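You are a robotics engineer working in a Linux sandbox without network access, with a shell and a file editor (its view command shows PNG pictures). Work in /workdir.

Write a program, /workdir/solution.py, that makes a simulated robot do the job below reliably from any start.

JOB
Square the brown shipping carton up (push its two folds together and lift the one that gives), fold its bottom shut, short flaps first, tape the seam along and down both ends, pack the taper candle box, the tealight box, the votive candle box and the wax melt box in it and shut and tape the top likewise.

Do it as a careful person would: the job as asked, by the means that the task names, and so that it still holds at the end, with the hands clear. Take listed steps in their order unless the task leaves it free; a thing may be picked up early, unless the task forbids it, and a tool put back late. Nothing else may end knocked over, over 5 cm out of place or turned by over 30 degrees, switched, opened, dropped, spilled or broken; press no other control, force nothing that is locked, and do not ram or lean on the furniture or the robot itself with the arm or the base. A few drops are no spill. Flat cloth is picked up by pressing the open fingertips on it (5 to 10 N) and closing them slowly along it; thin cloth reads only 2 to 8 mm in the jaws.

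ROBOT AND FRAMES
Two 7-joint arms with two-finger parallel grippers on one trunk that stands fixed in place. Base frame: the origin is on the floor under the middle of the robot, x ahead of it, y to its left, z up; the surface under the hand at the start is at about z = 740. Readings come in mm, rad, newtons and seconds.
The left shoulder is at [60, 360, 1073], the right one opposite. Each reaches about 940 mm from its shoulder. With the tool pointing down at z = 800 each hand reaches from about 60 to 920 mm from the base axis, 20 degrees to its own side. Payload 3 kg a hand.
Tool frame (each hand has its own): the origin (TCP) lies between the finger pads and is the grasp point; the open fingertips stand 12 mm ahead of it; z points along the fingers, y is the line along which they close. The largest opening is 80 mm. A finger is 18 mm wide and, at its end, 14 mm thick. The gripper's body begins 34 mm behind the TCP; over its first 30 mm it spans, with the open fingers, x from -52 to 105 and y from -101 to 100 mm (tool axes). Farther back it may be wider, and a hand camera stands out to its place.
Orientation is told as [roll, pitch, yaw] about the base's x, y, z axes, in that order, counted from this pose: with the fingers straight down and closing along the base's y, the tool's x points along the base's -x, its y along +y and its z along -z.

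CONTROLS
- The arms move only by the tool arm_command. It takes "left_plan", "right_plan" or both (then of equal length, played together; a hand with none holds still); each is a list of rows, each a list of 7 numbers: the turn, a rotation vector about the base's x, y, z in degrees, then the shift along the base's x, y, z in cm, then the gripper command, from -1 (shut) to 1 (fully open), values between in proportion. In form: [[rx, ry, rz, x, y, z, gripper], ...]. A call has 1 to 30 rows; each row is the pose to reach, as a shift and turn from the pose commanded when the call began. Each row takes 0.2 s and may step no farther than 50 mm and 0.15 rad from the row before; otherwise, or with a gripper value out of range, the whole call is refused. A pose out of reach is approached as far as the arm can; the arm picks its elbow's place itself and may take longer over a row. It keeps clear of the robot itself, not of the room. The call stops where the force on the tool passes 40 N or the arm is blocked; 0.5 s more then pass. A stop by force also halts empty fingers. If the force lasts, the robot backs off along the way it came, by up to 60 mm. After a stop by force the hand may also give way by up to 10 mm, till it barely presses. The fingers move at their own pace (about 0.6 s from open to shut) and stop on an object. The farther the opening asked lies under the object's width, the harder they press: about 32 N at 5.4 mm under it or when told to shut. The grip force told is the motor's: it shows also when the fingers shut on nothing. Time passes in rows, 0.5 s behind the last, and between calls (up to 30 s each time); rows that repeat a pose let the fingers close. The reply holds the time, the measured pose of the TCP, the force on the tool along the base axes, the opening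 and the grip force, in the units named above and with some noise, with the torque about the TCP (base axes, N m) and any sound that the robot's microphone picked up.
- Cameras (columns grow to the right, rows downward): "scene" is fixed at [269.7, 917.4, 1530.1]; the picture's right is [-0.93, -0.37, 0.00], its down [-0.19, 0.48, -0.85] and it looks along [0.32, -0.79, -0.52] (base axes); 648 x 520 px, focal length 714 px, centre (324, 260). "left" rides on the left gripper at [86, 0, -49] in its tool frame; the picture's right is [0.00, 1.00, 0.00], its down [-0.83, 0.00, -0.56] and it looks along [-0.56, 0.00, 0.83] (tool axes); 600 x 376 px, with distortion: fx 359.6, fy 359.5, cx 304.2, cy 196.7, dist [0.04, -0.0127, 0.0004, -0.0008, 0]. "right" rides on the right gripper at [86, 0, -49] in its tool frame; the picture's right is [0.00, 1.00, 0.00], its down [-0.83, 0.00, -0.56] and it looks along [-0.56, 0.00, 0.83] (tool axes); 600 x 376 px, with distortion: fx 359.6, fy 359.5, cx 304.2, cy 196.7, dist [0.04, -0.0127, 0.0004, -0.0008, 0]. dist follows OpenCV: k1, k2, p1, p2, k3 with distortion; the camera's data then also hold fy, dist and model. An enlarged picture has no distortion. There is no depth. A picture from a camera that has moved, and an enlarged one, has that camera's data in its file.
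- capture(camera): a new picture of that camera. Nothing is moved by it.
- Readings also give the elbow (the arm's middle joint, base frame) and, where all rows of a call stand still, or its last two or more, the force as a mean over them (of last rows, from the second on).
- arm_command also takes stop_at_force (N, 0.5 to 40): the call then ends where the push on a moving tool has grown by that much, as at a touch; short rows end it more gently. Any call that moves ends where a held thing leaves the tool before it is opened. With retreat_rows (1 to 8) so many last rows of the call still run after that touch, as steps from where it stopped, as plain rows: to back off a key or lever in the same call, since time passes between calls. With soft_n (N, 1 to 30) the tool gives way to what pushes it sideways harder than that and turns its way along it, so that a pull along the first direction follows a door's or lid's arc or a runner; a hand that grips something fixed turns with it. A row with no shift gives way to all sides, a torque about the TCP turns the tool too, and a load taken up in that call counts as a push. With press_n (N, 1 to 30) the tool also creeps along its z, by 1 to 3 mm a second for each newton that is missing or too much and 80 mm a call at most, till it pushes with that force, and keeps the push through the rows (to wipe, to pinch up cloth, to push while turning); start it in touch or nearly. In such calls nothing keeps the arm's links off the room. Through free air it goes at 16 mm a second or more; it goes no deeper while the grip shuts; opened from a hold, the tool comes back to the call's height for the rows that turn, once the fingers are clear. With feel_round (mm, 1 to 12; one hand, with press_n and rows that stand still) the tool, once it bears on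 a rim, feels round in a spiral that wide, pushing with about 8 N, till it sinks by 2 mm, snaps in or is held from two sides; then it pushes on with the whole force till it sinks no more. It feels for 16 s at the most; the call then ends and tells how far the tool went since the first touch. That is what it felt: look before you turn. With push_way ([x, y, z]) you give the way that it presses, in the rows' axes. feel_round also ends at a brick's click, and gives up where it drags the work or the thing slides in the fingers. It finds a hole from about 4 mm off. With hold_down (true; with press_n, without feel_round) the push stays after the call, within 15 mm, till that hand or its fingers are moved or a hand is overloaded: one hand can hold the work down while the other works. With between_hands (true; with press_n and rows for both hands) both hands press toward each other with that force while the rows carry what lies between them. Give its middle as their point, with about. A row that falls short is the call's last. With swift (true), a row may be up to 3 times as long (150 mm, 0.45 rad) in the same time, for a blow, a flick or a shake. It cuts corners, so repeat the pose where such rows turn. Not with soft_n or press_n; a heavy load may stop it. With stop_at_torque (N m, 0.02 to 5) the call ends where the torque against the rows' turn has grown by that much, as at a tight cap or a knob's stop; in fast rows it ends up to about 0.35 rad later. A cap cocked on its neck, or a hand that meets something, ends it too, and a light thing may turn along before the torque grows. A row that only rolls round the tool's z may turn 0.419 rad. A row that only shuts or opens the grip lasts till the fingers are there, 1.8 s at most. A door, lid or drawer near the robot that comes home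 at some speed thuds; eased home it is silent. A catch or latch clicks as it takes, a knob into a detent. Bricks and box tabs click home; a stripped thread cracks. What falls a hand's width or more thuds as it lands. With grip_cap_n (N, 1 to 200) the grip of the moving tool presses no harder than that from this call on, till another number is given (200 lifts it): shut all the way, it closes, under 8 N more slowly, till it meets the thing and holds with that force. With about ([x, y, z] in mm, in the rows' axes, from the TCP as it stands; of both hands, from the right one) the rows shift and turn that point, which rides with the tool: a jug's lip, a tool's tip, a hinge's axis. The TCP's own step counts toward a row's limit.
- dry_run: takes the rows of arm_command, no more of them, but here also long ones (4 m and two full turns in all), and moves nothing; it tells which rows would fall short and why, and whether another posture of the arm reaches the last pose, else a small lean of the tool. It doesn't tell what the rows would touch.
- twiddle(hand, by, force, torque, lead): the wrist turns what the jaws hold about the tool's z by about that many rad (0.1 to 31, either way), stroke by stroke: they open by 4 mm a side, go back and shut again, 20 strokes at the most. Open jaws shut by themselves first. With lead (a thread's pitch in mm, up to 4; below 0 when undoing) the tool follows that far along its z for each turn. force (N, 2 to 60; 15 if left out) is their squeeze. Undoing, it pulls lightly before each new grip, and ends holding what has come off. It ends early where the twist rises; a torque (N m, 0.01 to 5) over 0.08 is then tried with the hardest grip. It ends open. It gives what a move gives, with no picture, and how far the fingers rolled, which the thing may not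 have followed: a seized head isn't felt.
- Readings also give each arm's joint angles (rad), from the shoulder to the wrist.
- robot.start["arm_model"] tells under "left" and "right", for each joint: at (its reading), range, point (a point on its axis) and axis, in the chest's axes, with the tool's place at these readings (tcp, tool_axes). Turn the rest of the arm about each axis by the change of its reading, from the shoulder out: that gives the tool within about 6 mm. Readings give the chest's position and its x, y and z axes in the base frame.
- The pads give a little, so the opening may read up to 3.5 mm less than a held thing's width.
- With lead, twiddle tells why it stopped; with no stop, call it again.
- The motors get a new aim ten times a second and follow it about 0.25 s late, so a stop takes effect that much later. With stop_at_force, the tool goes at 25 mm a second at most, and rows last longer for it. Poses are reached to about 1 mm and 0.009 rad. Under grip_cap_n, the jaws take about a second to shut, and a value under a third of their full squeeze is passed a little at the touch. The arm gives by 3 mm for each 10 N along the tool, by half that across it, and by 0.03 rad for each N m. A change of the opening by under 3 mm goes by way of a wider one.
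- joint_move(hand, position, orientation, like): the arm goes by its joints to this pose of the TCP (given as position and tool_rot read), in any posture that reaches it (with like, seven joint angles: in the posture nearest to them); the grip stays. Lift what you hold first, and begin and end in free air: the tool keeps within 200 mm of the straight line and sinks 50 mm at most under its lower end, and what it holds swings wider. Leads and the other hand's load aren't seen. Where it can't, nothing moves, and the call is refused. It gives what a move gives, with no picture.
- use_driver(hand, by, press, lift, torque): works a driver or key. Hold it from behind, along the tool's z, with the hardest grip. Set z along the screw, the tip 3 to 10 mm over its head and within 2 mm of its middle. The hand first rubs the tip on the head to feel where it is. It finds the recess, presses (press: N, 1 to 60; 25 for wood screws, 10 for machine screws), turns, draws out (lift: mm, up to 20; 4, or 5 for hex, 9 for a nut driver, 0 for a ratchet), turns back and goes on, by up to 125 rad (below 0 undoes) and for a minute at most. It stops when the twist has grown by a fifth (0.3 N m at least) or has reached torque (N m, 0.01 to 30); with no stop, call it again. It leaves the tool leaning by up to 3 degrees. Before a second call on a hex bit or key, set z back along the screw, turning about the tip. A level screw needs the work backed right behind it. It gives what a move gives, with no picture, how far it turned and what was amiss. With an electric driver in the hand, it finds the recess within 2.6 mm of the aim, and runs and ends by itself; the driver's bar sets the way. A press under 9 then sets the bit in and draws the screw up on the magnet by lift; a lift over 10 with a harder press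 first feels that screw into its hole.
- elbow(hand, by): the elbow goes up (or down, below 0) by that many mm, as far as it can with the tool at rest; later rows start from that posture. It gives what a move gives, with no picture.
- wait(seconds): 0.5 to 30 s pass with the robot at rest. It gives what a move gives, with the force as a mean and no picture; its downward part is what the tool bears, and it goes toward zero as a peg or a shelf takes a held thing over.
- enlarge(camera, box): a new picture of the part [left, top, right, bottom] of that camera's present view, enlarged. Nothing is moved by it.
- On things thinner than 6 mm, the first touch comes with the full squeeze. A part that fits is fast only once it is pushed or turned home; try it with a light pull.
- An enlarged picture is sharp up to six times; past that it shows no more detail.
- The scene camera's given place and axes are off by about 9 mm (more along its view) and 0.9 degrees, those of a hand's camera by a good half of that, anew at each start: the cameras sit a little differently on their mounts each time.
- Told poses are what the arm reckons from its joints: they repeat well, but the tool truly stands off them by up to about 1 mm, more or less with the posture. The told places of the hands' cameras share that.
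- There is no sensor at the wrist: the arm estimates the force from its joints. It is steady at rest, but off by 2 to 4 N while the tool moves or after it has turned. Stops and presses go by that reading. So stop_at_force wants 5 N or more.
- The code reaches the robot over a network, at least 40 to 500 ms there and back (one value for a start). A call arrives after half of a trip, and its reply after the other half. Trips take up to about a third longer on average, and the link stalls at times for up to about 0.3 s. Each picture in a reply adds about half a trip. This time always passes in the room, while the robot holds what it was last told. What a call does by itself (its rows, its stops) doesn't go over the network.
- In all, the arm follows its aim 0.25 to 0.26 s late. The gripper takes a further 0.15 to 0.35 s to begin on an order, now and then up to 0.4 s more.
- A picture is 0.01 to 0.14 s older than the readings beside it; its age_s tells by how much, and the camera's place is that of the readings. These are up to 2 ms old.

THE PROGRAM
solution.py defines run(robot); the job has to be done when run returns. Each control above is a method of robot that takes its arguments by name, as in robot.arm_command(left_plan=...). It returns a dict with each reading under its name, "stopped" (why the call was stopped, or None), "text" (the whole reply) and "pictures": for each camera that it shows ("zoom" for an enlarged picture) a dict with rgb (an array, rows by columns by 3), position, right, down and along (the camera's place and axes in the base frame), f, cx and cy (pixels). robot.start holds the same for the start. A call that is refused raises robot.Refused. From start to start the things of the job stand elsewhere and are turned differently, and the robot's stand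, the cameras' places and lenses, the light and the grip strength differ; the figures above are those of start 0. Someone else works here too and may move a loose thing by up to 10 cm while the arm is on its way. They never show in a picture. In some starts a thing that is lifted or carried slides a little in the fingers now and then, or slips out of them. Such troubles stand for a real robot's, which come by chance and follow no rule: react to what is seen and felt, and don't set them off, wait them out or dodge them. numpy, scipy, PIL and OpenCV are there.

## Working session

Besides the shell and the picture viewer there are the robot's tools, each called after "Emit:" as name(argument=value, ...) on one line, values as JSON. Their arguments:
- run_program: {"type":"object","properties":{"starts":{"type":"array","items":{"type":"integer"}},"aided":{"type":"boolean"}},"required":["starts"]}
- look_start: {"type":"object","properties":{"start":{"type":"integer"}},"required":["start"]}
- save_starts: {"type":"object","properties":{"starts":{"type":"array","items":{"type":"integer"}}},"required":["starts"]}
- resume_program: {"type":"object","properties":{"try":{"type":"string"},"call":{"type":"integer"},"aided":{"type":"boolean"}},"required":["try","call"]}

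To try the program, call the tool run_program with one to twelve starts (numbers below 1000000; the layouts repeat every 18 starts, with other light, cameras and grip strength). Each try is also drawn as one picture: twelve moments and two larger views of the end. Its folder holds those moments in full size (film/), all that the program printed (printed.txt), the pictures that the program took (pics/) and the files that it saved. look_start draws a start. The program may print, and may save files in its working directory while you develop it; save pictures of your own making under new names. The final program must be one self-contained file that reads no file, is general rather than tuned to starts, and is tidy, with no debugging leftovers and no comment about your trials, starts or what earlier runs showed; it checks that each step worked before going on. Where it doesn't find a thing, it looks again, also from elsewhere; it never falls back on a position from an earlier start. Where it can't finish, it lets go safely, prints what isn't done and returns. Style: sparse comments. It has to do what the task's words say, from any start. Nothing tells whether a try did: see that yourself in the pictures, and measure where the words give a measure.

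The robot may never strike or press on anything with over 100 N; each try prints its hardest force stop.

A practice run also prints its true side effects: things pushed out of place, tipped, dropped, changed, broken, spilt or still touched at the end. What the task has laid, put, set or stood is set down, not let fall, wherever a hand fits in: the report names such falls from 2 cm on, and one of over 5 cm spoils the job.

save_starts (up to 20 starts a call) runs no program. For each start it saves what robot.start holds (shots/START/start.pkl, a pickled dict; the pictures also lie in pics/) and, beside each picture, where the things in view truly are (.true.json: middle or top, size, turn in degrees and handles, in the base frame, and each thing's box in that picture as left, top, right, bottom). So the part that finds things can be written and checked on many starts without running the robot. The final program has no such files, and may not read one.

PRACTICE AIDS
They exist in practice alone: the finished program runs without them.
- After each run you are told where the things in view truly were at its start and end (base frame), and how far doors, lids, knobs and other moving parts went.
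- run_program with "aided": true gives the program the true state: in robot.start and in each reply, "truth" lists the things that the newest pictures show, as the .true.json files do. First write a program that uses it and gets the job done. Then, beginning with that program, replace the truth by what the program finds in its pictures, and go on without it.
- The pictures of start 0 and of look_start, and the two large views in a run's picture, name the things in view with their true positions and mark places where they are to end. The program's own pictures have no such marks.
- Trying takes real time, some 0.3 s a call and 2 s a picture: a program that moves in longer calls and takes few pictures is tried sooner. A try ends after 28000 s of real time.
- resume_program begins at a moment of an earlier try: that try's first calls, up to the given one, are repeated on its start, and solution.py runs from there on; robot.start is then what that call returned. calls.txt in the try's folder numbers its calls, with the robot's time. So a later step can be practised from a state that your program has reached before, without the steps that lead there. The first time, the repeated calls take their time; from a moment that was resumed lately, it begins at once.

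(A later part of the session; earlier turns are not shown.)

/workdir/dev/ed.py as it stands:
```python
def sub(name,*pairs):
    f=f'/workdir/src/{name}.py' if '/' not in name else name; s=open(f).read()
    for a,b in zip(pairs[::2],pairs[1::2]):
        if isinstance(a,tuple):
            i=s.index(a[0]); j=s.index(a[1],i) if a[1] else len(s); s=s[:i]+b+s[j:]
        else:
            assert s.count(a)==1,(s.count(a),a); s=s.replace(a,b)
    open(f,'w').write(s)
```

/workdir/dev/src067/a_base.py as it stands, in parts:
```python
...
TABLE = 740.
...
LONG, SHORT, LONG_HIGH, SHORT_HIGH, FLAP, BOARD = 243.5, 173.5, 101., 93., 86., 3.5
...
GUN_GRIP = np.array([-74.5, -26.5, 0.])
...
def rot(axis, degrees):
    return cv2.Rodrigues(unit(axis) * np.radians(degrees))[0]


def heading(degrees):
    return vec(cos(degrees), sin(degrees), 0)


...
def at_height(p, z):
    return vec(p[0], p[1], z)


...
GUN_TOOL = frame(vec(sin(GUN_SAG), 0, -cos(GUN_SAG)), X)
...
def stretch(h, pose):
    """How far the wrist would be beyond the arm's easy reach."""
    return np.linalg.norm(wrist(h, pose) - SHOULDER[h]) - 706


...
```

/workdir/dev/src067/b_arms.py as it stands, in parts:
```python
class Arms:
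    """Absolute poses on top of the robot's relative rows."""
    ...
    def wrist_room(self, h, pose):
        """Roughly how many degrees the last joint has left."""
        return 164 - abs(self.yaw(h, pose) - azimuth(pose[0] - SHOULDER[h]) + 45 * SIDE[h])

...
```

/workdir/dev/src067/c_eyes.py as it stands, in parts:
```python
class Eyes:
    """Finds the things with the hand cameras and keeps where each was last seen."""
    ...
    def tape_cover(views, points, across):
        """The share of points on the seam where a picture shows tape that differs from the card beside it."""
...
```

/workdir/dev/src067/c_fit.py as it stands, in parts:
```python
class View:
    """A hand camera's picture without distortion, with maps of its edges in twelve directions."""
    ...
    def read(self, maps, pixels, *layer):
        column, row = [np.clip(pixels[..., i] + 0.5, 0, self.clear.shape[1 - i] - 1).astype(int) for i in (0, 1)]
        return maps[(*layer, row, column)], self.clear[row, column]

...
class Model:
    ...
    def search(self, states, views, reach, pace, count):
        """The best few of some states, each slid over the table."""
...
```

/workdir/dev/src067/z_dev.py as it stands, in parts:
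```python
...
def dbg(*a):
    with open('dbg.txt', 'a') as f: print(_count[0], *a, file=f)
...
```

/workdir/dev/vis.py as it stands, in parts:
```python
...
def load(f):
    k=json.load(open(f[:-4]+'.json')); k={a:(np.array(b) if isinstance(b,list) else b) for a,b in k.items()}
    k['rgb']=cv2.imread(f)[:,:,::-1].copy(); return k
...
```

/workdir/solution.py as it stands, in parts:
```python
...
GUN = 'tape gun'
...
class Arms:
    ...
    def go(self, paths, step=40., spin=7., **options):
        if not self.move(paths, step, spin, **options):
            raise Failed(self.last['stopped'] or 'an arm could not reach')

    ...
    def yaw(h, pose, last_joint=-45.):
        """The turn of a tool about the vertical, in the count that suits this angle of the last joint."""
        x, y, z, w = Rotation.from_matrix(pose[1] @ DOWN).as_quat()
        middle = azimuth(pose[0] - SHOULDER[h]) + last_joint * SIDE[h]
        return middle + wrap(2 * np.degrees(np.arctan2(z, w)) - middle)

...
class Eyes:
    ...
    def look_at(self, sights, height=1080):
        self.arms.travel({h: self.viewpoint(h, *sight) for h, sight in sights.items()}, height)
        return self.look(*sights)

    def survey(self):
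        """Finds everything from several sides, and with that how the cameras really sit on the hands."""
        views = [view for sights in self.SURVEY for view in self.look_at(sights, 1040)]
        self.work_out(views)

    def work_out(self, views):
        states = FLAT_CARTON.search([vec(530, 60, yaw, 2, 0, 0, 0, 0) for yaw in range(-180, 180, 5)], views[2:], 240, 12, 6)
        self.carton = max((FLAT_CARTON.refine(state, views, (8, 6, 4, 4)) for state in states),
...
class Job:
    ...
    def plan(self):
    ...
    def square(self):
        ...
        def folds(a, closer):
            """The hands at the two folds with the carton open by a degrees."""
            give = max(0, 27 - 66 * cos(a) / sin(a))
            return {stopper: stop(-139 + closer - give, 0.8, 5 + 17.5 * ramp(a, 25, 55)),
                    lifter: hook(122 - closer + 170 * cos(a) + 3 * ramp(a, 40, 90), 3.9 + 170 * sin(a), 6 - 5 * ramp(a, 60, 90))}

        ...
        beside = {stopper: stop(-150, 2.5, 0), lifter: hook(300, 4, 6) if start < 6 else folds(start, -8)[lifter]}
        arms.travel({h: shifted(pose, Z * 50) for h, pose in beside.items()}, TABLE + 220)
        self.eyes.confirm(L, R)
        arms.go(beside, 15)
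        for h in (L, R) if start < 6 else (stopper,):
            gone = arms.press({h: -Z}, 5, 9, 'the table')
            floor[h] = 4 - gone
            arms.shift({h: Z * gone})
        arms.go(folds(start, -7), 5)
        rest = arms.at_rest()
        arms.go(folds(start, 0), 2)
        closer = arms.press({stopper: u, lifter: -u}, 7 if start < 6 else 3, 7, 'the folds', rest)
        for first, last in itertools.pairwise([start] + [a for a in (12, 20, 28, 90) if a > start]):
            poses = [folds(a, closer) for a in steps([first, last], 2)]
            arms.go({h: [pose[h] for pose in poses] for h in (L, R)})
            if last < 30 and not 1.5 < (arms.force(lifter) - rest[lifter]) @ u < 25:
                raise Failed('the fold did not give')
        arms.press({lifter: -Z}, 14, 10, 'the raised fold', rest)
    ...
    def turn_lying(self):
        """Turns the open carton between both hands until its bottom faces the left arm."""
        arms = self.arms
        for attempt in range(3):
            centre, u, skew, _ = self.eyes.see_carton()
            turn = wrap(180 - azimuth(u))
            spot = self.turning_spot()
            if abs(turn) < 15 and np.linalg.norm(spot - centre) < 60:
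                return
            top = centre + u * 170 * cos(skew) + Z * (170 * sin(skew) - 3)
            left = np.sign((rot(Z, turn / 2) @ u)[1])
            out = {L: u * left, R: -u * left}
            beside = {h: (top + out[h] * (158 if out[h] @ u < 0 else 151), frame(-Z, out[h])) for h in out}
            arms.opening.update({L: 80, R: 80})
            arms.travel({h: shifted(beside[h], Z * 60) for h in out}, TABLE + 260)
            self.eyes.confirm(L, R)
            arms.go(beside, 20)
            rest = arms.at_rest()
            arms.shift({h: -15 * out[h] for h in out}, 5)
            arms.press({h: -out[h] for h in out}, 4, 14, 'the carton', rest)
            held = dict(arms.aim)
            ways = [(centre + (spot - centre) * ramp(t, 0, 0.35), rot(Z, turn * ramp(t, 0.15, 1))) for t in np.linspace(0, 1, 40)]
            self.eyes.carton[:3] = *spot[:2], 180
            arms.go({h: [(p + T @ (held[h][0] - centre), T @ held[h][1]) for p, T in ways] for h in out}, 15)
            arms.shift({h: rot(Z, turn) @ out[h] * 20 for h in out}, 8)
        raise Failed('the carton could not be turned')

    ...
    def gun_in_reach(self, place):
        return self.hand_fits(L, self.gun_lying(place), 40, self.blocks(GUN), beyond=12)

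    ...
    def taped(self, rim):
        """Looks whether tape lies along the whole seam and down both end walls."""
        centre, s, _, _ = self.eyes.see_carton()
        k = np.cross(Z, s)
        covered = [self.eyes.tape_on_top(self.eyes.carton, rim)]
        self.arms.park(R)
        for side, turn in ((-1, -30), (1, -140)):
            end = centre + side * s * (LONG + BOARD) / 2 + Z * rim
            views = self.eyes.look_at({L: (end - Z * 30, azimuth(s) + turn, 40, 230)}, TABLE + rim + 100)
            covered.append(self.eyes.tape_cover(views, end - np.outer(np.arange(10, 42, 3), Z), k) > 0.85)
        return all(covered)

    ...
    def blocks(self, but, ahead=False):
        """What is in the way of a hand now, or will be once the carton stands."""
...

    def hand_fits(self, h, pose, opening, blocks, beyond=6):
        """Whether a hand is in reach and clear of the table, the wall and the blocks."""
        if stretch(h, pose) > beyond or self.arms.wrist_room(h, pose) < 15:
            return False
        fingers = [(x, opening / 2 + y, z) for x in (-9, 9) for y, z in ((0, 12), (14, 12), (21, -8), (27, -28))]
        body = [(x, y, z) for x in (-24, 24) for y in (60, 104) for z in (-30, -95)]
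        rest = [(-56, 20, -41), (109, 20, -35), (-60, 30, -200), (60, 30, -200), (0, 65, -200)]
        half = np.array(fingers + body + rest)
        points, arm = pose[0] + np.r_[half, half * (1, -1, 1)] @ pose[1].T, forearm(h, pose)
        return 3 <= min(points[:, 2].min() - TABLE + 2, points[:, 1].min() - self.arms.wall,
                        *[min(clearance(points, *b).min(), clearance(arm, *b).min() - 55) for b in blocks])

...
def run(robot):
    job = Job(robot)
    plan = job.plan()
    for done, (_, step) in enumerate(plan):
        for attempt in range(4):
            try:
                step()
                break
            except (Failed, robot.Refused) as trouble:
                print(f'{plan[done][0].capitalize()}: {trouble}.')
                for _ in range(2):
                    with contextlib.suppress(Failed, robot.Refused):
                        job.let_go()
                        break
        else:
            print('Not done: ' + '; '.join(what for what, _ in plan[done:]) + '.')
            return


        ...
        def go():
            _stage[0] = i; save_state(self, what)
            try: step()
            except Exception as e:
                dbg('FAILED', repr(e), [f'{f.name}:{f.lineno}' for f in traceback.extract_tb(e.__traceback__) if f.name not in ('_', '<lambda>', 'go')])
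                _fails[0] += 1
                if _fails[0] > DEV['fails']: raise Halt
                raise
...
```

View /workdir/v/m.png

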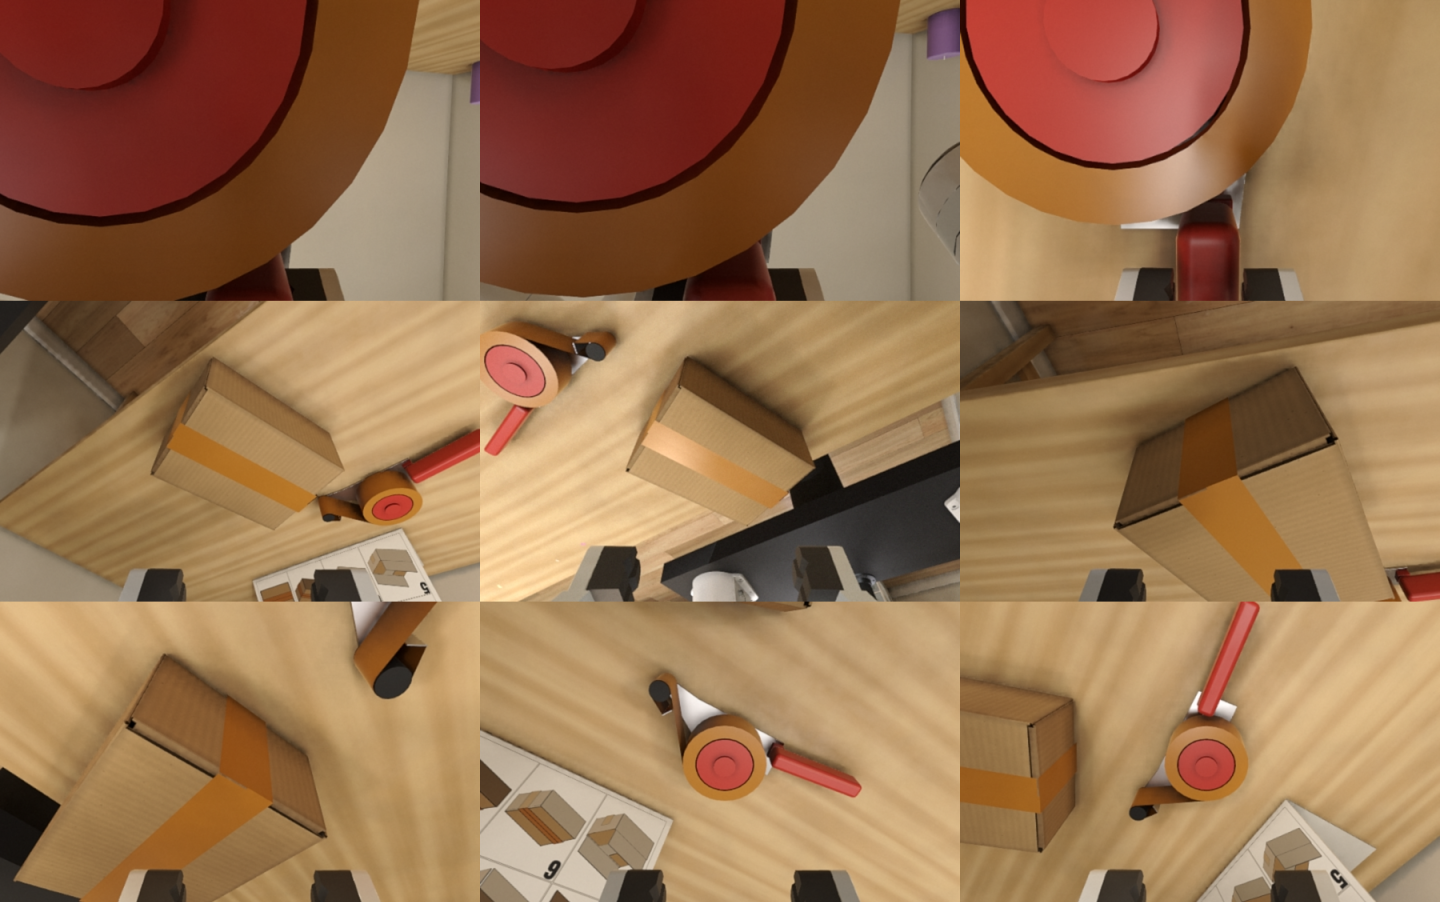

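```bash
cd /workdir && for d in runs/06[0-7]_start*; do awk -v d=$d '/== tape t/{first=1} /heard: rip/{ if(first){ if ($0 ~ /snap/) print d, $0; first=0; n++}} END{ }' $d/dbg.txt 2>/dev/null; done; echo; grep -c "== tape t" runs/06[0-7]_start*/dbg.txt | awk -F: '{s+=$2} END{print s}'
cat > /tmp/g.py <<'E'
import glob,re,sys
sys.path.insert(0,'/workdir')
s=''.join(open(f'/workdir/src/{n}.py').read() for n in ('a_base','b_arms','c_fit','c_eyes','d_job'))
exec(s)
seen={}
for f in sorted(glob.glob('/workdir/runs/06[5-7]_start*/dbg.txt')):
    st=int(re.search(r'start(\d+)',f)[1])
    m=re.search(r'found tape gun \[(.*?)\]',open(f).read())
    if m: seen[st%18]=np.array(m[1].split(),float)
for k,p in sorted(seen.items()):
    pose=(at_height(p,TABLE+29)+rot(Z,p[2])@GUN_GRIP, rot(Z,p[2])@GUN_TOOL)
    print(k,p,round(stretch(L,pose)),round(Arms.wrist_room(Arms,L,pose)))
E
python3 /tmp/g.py
```

```text
runs/065_start101 524 !! heard: rip, snap, rip, snap, rip, rip
runs/065_start104 539 !! heard: rip, snap, rip, snap, rip, rip, rip
runs/066_start116 521 !! heard: rip, snap, rip, snap, rip, rip
runs/067_start128 520 !! heard: rip, snap, rip, snap, rip, rip, rip

161
0 [903.8 142.4 -78.6] 5 7
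1 [697.4 187.1 -84.2] -185 14
2 [770.7 187.1 -80.6] -123 11
3 [780.3 258.7 -84.6] -101 21
4 [770.8 237.1 -79.8] -125 14
5 [869.1 236.4 -80. ] -28 15
6 [701.5 225.3 -75.7] -203 8
7 [771.5 240.5 -98.6] -71 34
8 [786.7 103.8 -79.3] -103 3
9 [788.7 219.  -81.7] -103 15
10 [769.6 137.5 -80. ] -122 6
11 [895.8 135.3 -63.1] -36 -10
12 [772.1 236.5 -80.3] -122 15
13 [869.6 187.3 -79.8] -28 11
14 [861.9 262.7 -71.8] -55 8
15 [744.5 290.9 -75.2] -158 14
16 [820.1 237.9 -79.8] -77 15
17 [792.7 211.1 -68.8] -131 0
```

```bash
cd /workdir && cat > dev/tabs.py <<'E'
import glob,re,sys,pickle
s=''.join(open(f'/workdir/src/{n}.py').read() for n in ('a_base','b_arms','c_fit','c_eyes','d_job'))
exec(s)
for d in sorted(glob.glob('/workdir/runs/'+sys.argv[1])):
    fs=sorted(glob.glob(d+'/look_*_taped.pkl'))
    out=[]
    for i,f in enumerate(fs):
        k=pickle.load(open(f,'rb')); e=k['eyes']
        v=View(k['pics'][L],e['mounts'][L],k['widths'][L])
        side=-1 if i%2==0 else 1
        c=e['carton']; sdir=heading(c[2])
        end=at_height(c,TABLE)+side*sdir*(LONG+BOARD)/2+Z*e['rim']
        out.append(''.join('#' if Eyes.tape_cover([v],np.array([end-Z*z]),np.cross(Z,sdir)) else '.' for z in range(4,72,3)))
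    print(d[-12:],*out)
E
python3 dev/tabs.py '06[5-7]_start*'
```

```text
065_start100 ###################.... ###################.... ####################### #######################
065_start101 ###################.... ####################... ####################### #######################
065_start102 ####################... ###################....
065_start103 ###################.... ###################.... ####################### #######################
065_start104 ###################.... ###################.... ####################### #######################
065_start105 ###################.... ###################.... ####################### #######################
065_start106 ###################.... ###################.... ####################### #######################
065_start107 ###################.... ####################... ####################### #######################
065_start108 ####################... ###################.... ####################### #######################
065_start109 ###################.... ....................... ###################.... ....................... ###################.... ....................... ###################.... ###################.... ####################### #######################
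065_start110 ###################.... ###################.... ####################### #######################
065_start111 ###################.... ###################.... ####################### #######################
066_start112 ####################... ##################..... ####################### #######################
066_start113 ###################.... ###################.... ####################### #######################
066_start114 ###################.... ###################.... ####################### #######################
066_start115 ###################.... ###################....
066_start116 ###################.... ###################.... ####################### #######################
066_start117 ###################.... ####################... ####################### #######################
066_start118 ####################... ###################.... ####################### #######################
066_start119 ###################.... ###################.... ####################### #######################
066_start120 ###################.... ####################... ####################### #######################
066_start121 ###################.... ####################... ####################### #######################
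066_start122 ####################... ###################.... ####################### #######################
066_start123 ####################... ##################..... ####################### #######################
067_start124 ###################.... ###################.... ####################### #######################
067_start125 ###################.... ###################.... ####################### #######################
067_start126 ###################.... ###################.... ####################### #######################
067_start127 ###################.... ####################... ####################### #######################
067_start128 ###################.... ####################... ####################### #######################
067_start129 ###################.... ####################... ####################### #######################
067_start131 ####################... ####################... ####################### #######################
067_start133 ###################.... ###################.... ####################### #######################
067_start135 ###################.... ###################.... ####################### #######################
067_start137 ###################.... ####################... ####################### #######################
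067_start138 ###################.... ####################... ####################### #######################
067_start139 ####################... ###################.... ####################### #######################
```

```bash
cd /workdir && python3 - <<'E'
exec(open('dev/ed.py').read())
sub('d_job',
 "        arms.go(folds(start, -7), 5)\n", "        arms.go(folds(start, -7), 2, 1)\n",
 "self.blocks(GUN), beyond=12)", "self.blocks(GUN), beyond=12, wrist_room=-5)",
 "def hand_fits(self, h, pose, opening, blocks, beyond=6):", "def hand_fits(self, h, pose, opening, blocks, beyond=6, wrist_room=15):",
 "self.arms.wrist_room(h, pose) < 15:", "self.arms.wrist_room(h, pose) < wrist_room:",
 "np.arange(10, 42, 3)", "np.arange(10, 53, 3)")
sub('c_eyes',
 """        views = [view for sights in self.SURVEY for view in self.look_at(sights, 1040)]
        self.work_out(views)

    def work_out(self, views):
""", """        views = [view for sights in self.SURVEY for view in self.look_at(sights, 1040)]
""")
E
./mk final && python3 - <<'E'
import ast,collections,re
src=open('/workdir/solution.py').read()
t=ast.parse(src)
uses=collections.Counter()
for n in ast.walk(t):
    if isinstance(n,ast.Name) and isinstance(n.ctx,ast.Load): uses[n.id]+=1
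    if isinstance(n,ast.Attribute) and isinstance(n.ctx,ast.Load): uses[n.attr]+=1
for n in ast.walk(t):
    if isinstance(n,(ast.FunctionDef,ast.ClassDef)) and not uses[n.name]: print('unused def',n.name)
    if isinstance(n,ast.Name) and isinstance(n.ctx,ast.Store) and not uses[n.id] and n.id!='_': print('unused name',n.id,n.lineno)
    if isinstance(n,ast.Attribute) and isinstance(n.ctx,ast.Store) and not uses[n.attr]: print('unused attr',n.attr)
    if isinstance(n,(ast.Import,ast.ImportFrom)):
        for a in n.names:
            if not uses[a.asname or a.name]: print('unused import',a.name)
    if isinstance(n,ast.FunctionDef):
        loc={m.id for m in ast.walk(n) if isinstance(m,ast.Name) and isinstance(m.ctx,ast.Load)}
        for m in ast.walk(n):
            if isinstance(m,ast.Name) and isinstance(m.ctx,ast.Store) and m.id not in loc and m.id!='_': print('unused local',n.name,m.id)
        for a in n.args.args:
            if a.arg not in loc and a.arg!='self': print('unused arg',n.name,a.arg)
print(len(src.splitlines()), max(map(len,src.splitlines())))
print(*[l.strip() for l in src.splitlines() if re.search(r'#|open\(|print\(',l)],sep='\n')
E
grep -n work_out dev/*.py | head
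```

```text
unused def run
unused local run attempt
unused def __init__
unused local yaw x
unused local yaw y
unused def __init__
unused def __init__
unused def __init__
unused def __init__
unused local turn_lying attempt
unused name attempt 1104
unused name attempt 1718
1730 135
# Carton, mm: spans between the middles of the boards, wall heights, flap length, board thickness.
# Height of the upper long flaps' hinges with the carton on its shut bottom, and on its open top flaps.
# Tape gun lying on its side, from the middle of its roll: x toward the nose, y toward the blade, z up.
# Height of that middle, pitch and roll of the gun on either side and on either edge.
def footprint(place, size):
# Boxes and gun
# Carton
# Shut and bottom up, the carton has much the same outline as open and upright: the tape tells which it is.
# Box: place along the seam, turn of the hand from the seam, grips off the box's middle, the box it lies on.
# Where things go
return [footprint(place, self.eyes.sizes[name])]
# Squaring
# Card springs back, so the creases are bent well past square.
# Folding
# Taping
# A gun that has slipped out or was pushed away
# Turning over
# Packing
others = self.outlines(name) + [footprint(at_height(*blocks[-1][:2]), blocks[-1][2]),
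shape = footprint(place + by, size)
# Drawn outward from near an edge of its top, a box that stands on end lies down.
print(f'{plan[done][0].capitalize()}: {trouble}.')
print('Not done: ' + '; '.join(what for what, _ in plan[done:]) + '.')
dev/fake.py:68:    Eyes.work_out=wo; r=Rob(); J=Job(r); print(lay,end=': ')
```

```bash
cd /workdir && python3 - <<'E'
exec(open('dev/ed.py').read())
sub('d_job',
 "        for attempt in range(3):\n", "        for _ in range(3):\n",
 """    for done, (_, step) in enumerate(plan):
        for attempt in range(4):""", """    for done, (what, step) in enumerate(plan):
        for _ in range(4):""",
 "print(f'{plan[done][0].capitalize()}: {trouble}.')", "print(f'{what.capitalize()}: {trouble}.')",
 "'; '.join(what for what, _ in plan[done:])", "'; '.join(left for left, _ in plan[done:])")
sub('b_arms', "        x, y, z, w = Rotation", "        _, _, z, w = Rotation")
E
./mk final && tail -22 solution.py && cp -r src dev/src068
```

```text
            raise Failed('the box met something on its way down')
        if not eyes.in_carton(name):
            raise Failed(f'the {name} is not in the carton')


def run(robot):
    job = Job(robot)
    plan = job.plan()
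    for done, (what, step) in enumerate(plan):
        for _ in range(4):
            try:
                step()
                break
            except (Failed, robot.Refused) as trouble:
                print(f'{what.capitalize()}: {trouble}.')
                for _ in range(2):
                    with contextlib.suppress(Failed, robot.Refused):
                        job.let_go()
                        break
        else:
            print('Not done: ' + '; '.join(left for left, _ in plan[done:]) + '.')
            return
```

Emit:
run_program(starts=[140,141,142,143,144,145,146,147,148,149,150,151])

```text
start 140: the program ran to its end; ended at 1311 s after 687 calls; force stops 0; side effects: none; picture: runs/068_start140/film.png
truly, at the start (base frame, mm): brown shipping carton middle [592.0, 82.0, 742.0], turned -82.0 degrees; taper candle box middle [506.0, -334.0, 753.0], turned -123.0 degrees; brown shipping carton inside top [548.0, 76.0, 828.0], turned -82.0 degrees; tealight box middle [885.0, -47.0, 757.0], turned -78.0 degrees; votive candle box middle [652.0, -313.0, 761.0], turned 19.0 degrees; wax melt box middle [739.0, -420.0, 754.0], turned -95.0 degrees; brown shipping carton left top flap middle [676.0, 128.0, 749.0], turned to 0.0 degrees (shut 90.0, open 0.0); brown shipping carton left wall middle [587.0, 116.0, 749.0], turned to 2.0 degrees (shut 90.0, open 0.0); brown shipping carton front top flap middle [685.0, 94.0, 742.0], turned to 0.0 degrees (shut 90.0, open 0.0); brown shipping carton left bottom flap middle [498.0, 104.0, 749.0], turned to 0.0 degrees (shut 90.0, open 0.0); brown shipping carton front bottom flap middle [499.0, 69.0, 742.0], turned to 0.0 degrees (shut 90.0, open 0.0); red tape gun middle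 [841.0, 295.0, 769.0], turned -72.0 degrees; brown shipping carton back top flap middle [708.0, -74.0, 752.0], turned to 0.0 degrees (shut 90.0, open 0.0); brown shipping carton back wall middle [615.0, -87.0, 752.0], turned to 178.0 degrees (shut 90.0, open 0.0); brown shipping carton right bottom flap middle [530.0, -134.0, 745.0], turned to -0.0 degrees (shut 90.0, open 0.0); brown shipping carton right wall middle [619.0, -122.0, 745.0], turned to 2.0 degrees (shut 90.0, open 0.0)
truly, at the end (base frame, mm): brown shipping carton middle [462.0, 106.0, 792.0], turned 21.0 degrees; brown shipping carton back top flap middle [511.0, -15.0, 843.0], turned to 90.3 degrees (shut 90.0, open 0.0); brown shipping carton back wall middle [526.0, -55.0, 792.0], turned to 90.6 degrees (shut 90.0, open 0.0); brown shipping carton right top flap middle [568.0, 54.0, 839.0], turned to 90.0 degrees (shut 90.0, open 0.0); brown shipping carton front top flap middle [478.0, 66.0, 843.0], turned to 90.1 degrees (shut 90.0, open 0.0)
truly, parts that move: brown shipping carton left top flap turns from 90 (shut) to 0 (open) degrees: 0 at the start, 0 to 103.8 on the way, 90 at the end; brown shipping carton left wall turns from 90 (shut) to 0 (open) degrees: 2 at the start, 2 to 132.6 on the way, 89.4 at the end; brown shipping carton front top flap turns from 90 (shut) to 0 (open) degrees: 0 at the start, -0.6 to 90.3 on the way, 90.1 at the end; brown shipping carton left bottom flap turns from 90 (shut) to 0 (open) degrees: 0 at the start, 0 to 121.1 on the way, 89.7 at the end; brown shipping carton front bottom flap turns from 90 (shut) to 0 (open) degrees: 0 at the start, -1.5 to 90.3 on the way, 90 at the end; brown shipping carton back top flap turns from 90 (shut) to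 0 (open) degrees: 0 at the start, -2.6 to 90.3 on the way, 90.3 at the end; brown shipping carton back wall turns from 90 (shut) to 0 (open) degrees: 178 at the start, 47.4 to 178 on the way, 90.6 at the end; brown shipping carton right bottom flap turns from 90 (shut) to 0 (open) degrees: -0 at the start, -0 to 119.1 on the way, 89.7 at the end

start 141: the program ran to its end; ended at 1259 s after 664 calls; force stops 0; side effects: none; picture: runs/068_start141/film.png
truly, at the start (base frame, mm): brown shipping carton middle [519.0, 181.0, 742.0], turned -92.0 degrees; taper candle box middle [547.0, -219.0, 753.0], turned 85.0 degrees; brown shipping carton inside top [474.0, 183.0, 829.0], turned -92.0 degrees; tealight box middle [726.0, -78.0, 757.0], turned -58.0 degrees; votive candle box middle [752.0, -270.0, 761.0], turned 164.0 degrees; wax melt box middle [757.0, -395.0, 754.0], turned 167.0 degrees; brown shipping carton left top flap middle [610.0, 213.0, 749.0], turned to 0.0 degrees (shut 90.0, open 0.0); red tape gun middle [725.0, 325.0, 769.0], turned -75.0 degrees; brown shipping carton left wall middle [520.0, 216.0, 749.0], turned to 2.0 degrees (shut 90.0, open 0.0); brown shipping carton front top flap middle [612.0, 177.0, 742.0], turned to -0.0 degrees (shut 90.0, open 0.0); brown shipping carton right wall middle [511.0, -24.0, 745.0], turned to 2.0 degrees (shut 90.0, open 0.0); brown shipping carton right top flap middle [601.0, -27.0, 745.0], turned to -0.0 degrees (shut 90.0, open 0.0); brown shipping carton back wall middle [512.0, 11.0, 752.0], turned to 178.0 degrees (shut 90.0, open 0.0); brown shipping carton left bottom flap middle [430.0, 220.0, 749.0], turned to 0.0 degrees (shut 90.0, open 0.0); brown shipping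 carton back top flap middle [606.0, 8.0, 752.0], turned to 0.0 degrees (shut 90.0, open 0.0); brown shipping carton back bottom flap middle [418.0, 15.0, 752.0], turned to 0.0 degrees (shut 90.0, open 0.0)
truly, at the end (base frame, mm): brown shipping carton middle [468.0, 106.0, 792.0], turned 20.0 degrees; brown shipping carton back top flap middle [514.0, -16.0, 843.0], turned to 90.3 degrees (shut 90.0, open 0.0); brown shipping carton back wall middle [529.0, -57.0, 792.0], turned to 90.7 degrees (shut 90.0, open 0.0); brown shipping carton left top flap middle [424.0, -2.0, 839.0], turned to 90.0 degrees (shut 90.0, open 0.0); brown shipping carton right top flap middle [572.0, 51.0, 839.0], turned to 90.0 degrees (shut 90.0, open 0.0); brown shipping carton front top flap middle [482.0, 65.0, 843.0], turned to 90.2 degrees (shut 90.0, open 0.0); red tape gun middle [725.0, 326.0, 769.0], turned -76.0 degrees
truly, parts that move: brown shipping carton left top flap turns from 90 (shut) to 0 (open) degrees: 0 at the start, 0 to 103.8 on the way, 90 at the end; brown shipping carton left wall turns from 90 (shut) to 0 (open) degrees: 2 at the start, 2 to 135 on the way, 89.3 at the end; brown shipping carton front top flap turns from 90 (shut) to 0 (open) degrees: -0 at the start, -0.4 to 90.3 on the way, 90.2 at the end; brown shipping carton right wall turns from 90 (shut) to 0 (open) degrees: 2 at the start, 2 to 89.9 on the way, 89.3 at the end; brown shipping carton right top flap turns from 90 (shut) to 0 (open) degrees: -0 at the start, -0 to 110.1 on the way, 90 at the end; brown shipping carton back wall turns from 90 (shut) to 0 (open) degrees: 178 at the start, 45 to 178 on the way, 90.7 at the end; brown shipping carton left bottom flap turns from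 90 (shut) to 0 (open) degrees: 0 at the start, 0 to 121.1 on the way, 89.7 at the end; brown shipping carton back top flap turns from 90 (shut) to 0 (open) degrees: 0 at the start, -2.6 to 90.3 on the way, 90.3 at the end
Packing the tealight box: stopped in row 1 (right hand): the held thing left the tool; the commanded pose is now the measured one.
Folding and taping the top: stopped in row 3 (left hand): the held thing left the tool; the commanded pose is now the measured one.

start 142: the program ran to its end; ended at 1219 s after 620 calls; force stops 0; side effects: none; picture: runs/068_start142/film.png
truly, at the start (base frame, mm): brown shipping carton middle [597.0, 77.0, 742.0], turned -95.0 degrees; taper candle box middle [578.0, -400.0, 753.0], turned -30.0 degrees; brown shipping carton inside top [553.0, 81.0, 829.0], turned -95.0 degrees; tealight box middle [852.0, 4.0, 757.0], turned 147.0 degrees; votive candle box middle [852.0, -287.0, 761.0], turned 111.0 degrees; wax melt box middle [784.0, -430.0, 754.0], turned -23.0 degrees; brown shipping carton left wall middle [600.0, 112.0, 749.0], turned to 2.0 degrees (shut 90.0, open 0.0); brown shipping carton left top flap middle [689.0, 105.0, 749.0], turned to 0.0 degrees (shut 90.0, open 0.0); brown shipping carton front top flap middle [691.0, 69.0, 742.0], turned to -0.0 degrees (shut 90.0, open 0.0); brown shipping carton right wall middle [580.0, -128.0, 745.0], turned to 2.0 degrees (shut 90.0, open 0.0); brown shipping carton left bottom flap middle [510.0, 119.0, 749.0], turned to 0.0 degrees (shut 90.0, open 0.0); brown shipping carton back wall middle [583.0, -92.0, 752.0], turned to 178.0 degrees (shut 90.0, open 0.0); red tape gun middle [804.0, 271.0, 769.0], turned -80.0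 degrees; brown shipping carton right top flap middle [670.0, -135.0, 745.0], turned to -0.0 degrees (shut 90.0, open 0.0); brown shipping carton front bottom flap middle [503.0, 85.0, 742.0], turned to -0.0 degrees (shut 90.0, open 0.0); brown shipping carton back top flap middle [677.0, -100.0, 752.0], turned to 0.0 degrees (shut 90.0, open 0.0)
truly, at the end (base frame, mm): brown shipping carton middle [484.0, 120.0, 792.0], turned 20.0 degrees; brown shipping carton back top flap middle [530.0, -2.0, 843.0], turned to 90.3 degrees (shut 90.0, open 0.0); brown shipping carton back wall middle [544.0, -43.0, 792.0], turned to 90.8 degrees (shut 90.0, open 0.0); brown shipping carton right top flap middle [588.0, 65.0, 839.0], turned to 90.0 degrees (shut 90.0, open 0.0)
truly, parts that move: brown shipping carton left wall turns from 90 (shut) to 0 (open) degrees: 2 at the start, 2 to 133.4 on the way, 89.2 at the end; brown shipping carton left top flap turns from 90 (shut) to 0 (open) degrees: 0 at the start, 0 to 103.8 on the way, 90 at the end; brown shipping carton front top flap turns from 90 (shut) to 0 (open) degrees: -0 at the start, -0.3 to 90.3 on the way, 90.2 at the end; brown shipping carton right wall turns from 90 (shut) to 0 (open) degrees: 2 at the start, 2 to 91.3 on the way, 89.2 at the end; brown shipping carton left bottom flap turns from 90 (shut) to 0 (open) degrees: 0 at the start, 0 to 120.7 on the way, 89.7 at the end; brown shipping carton back wall turns from 90 (shut) to 0 (open) degrees: 178 at the start, 46.6 to 178 on the way, 90.8 at the end; brown shipping carton right top flap turns from 90 (shut) to 0 (open) degrees: -0 at the start, -0 to 110.1 on the way, 90 at the end; brown shipping carton front bottom flap turns from 90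 (shut) to 0 (open) degrees: -0 at the start, -1.5 to 90.3 on the way, 90 at the end
Packing the wax melt box: the wax melt box was moved.

start 143: the program ran to its end; ended at 1197 s after 580 calls; force stops 0; side effects: none; picture: runs/068_start143/film.png
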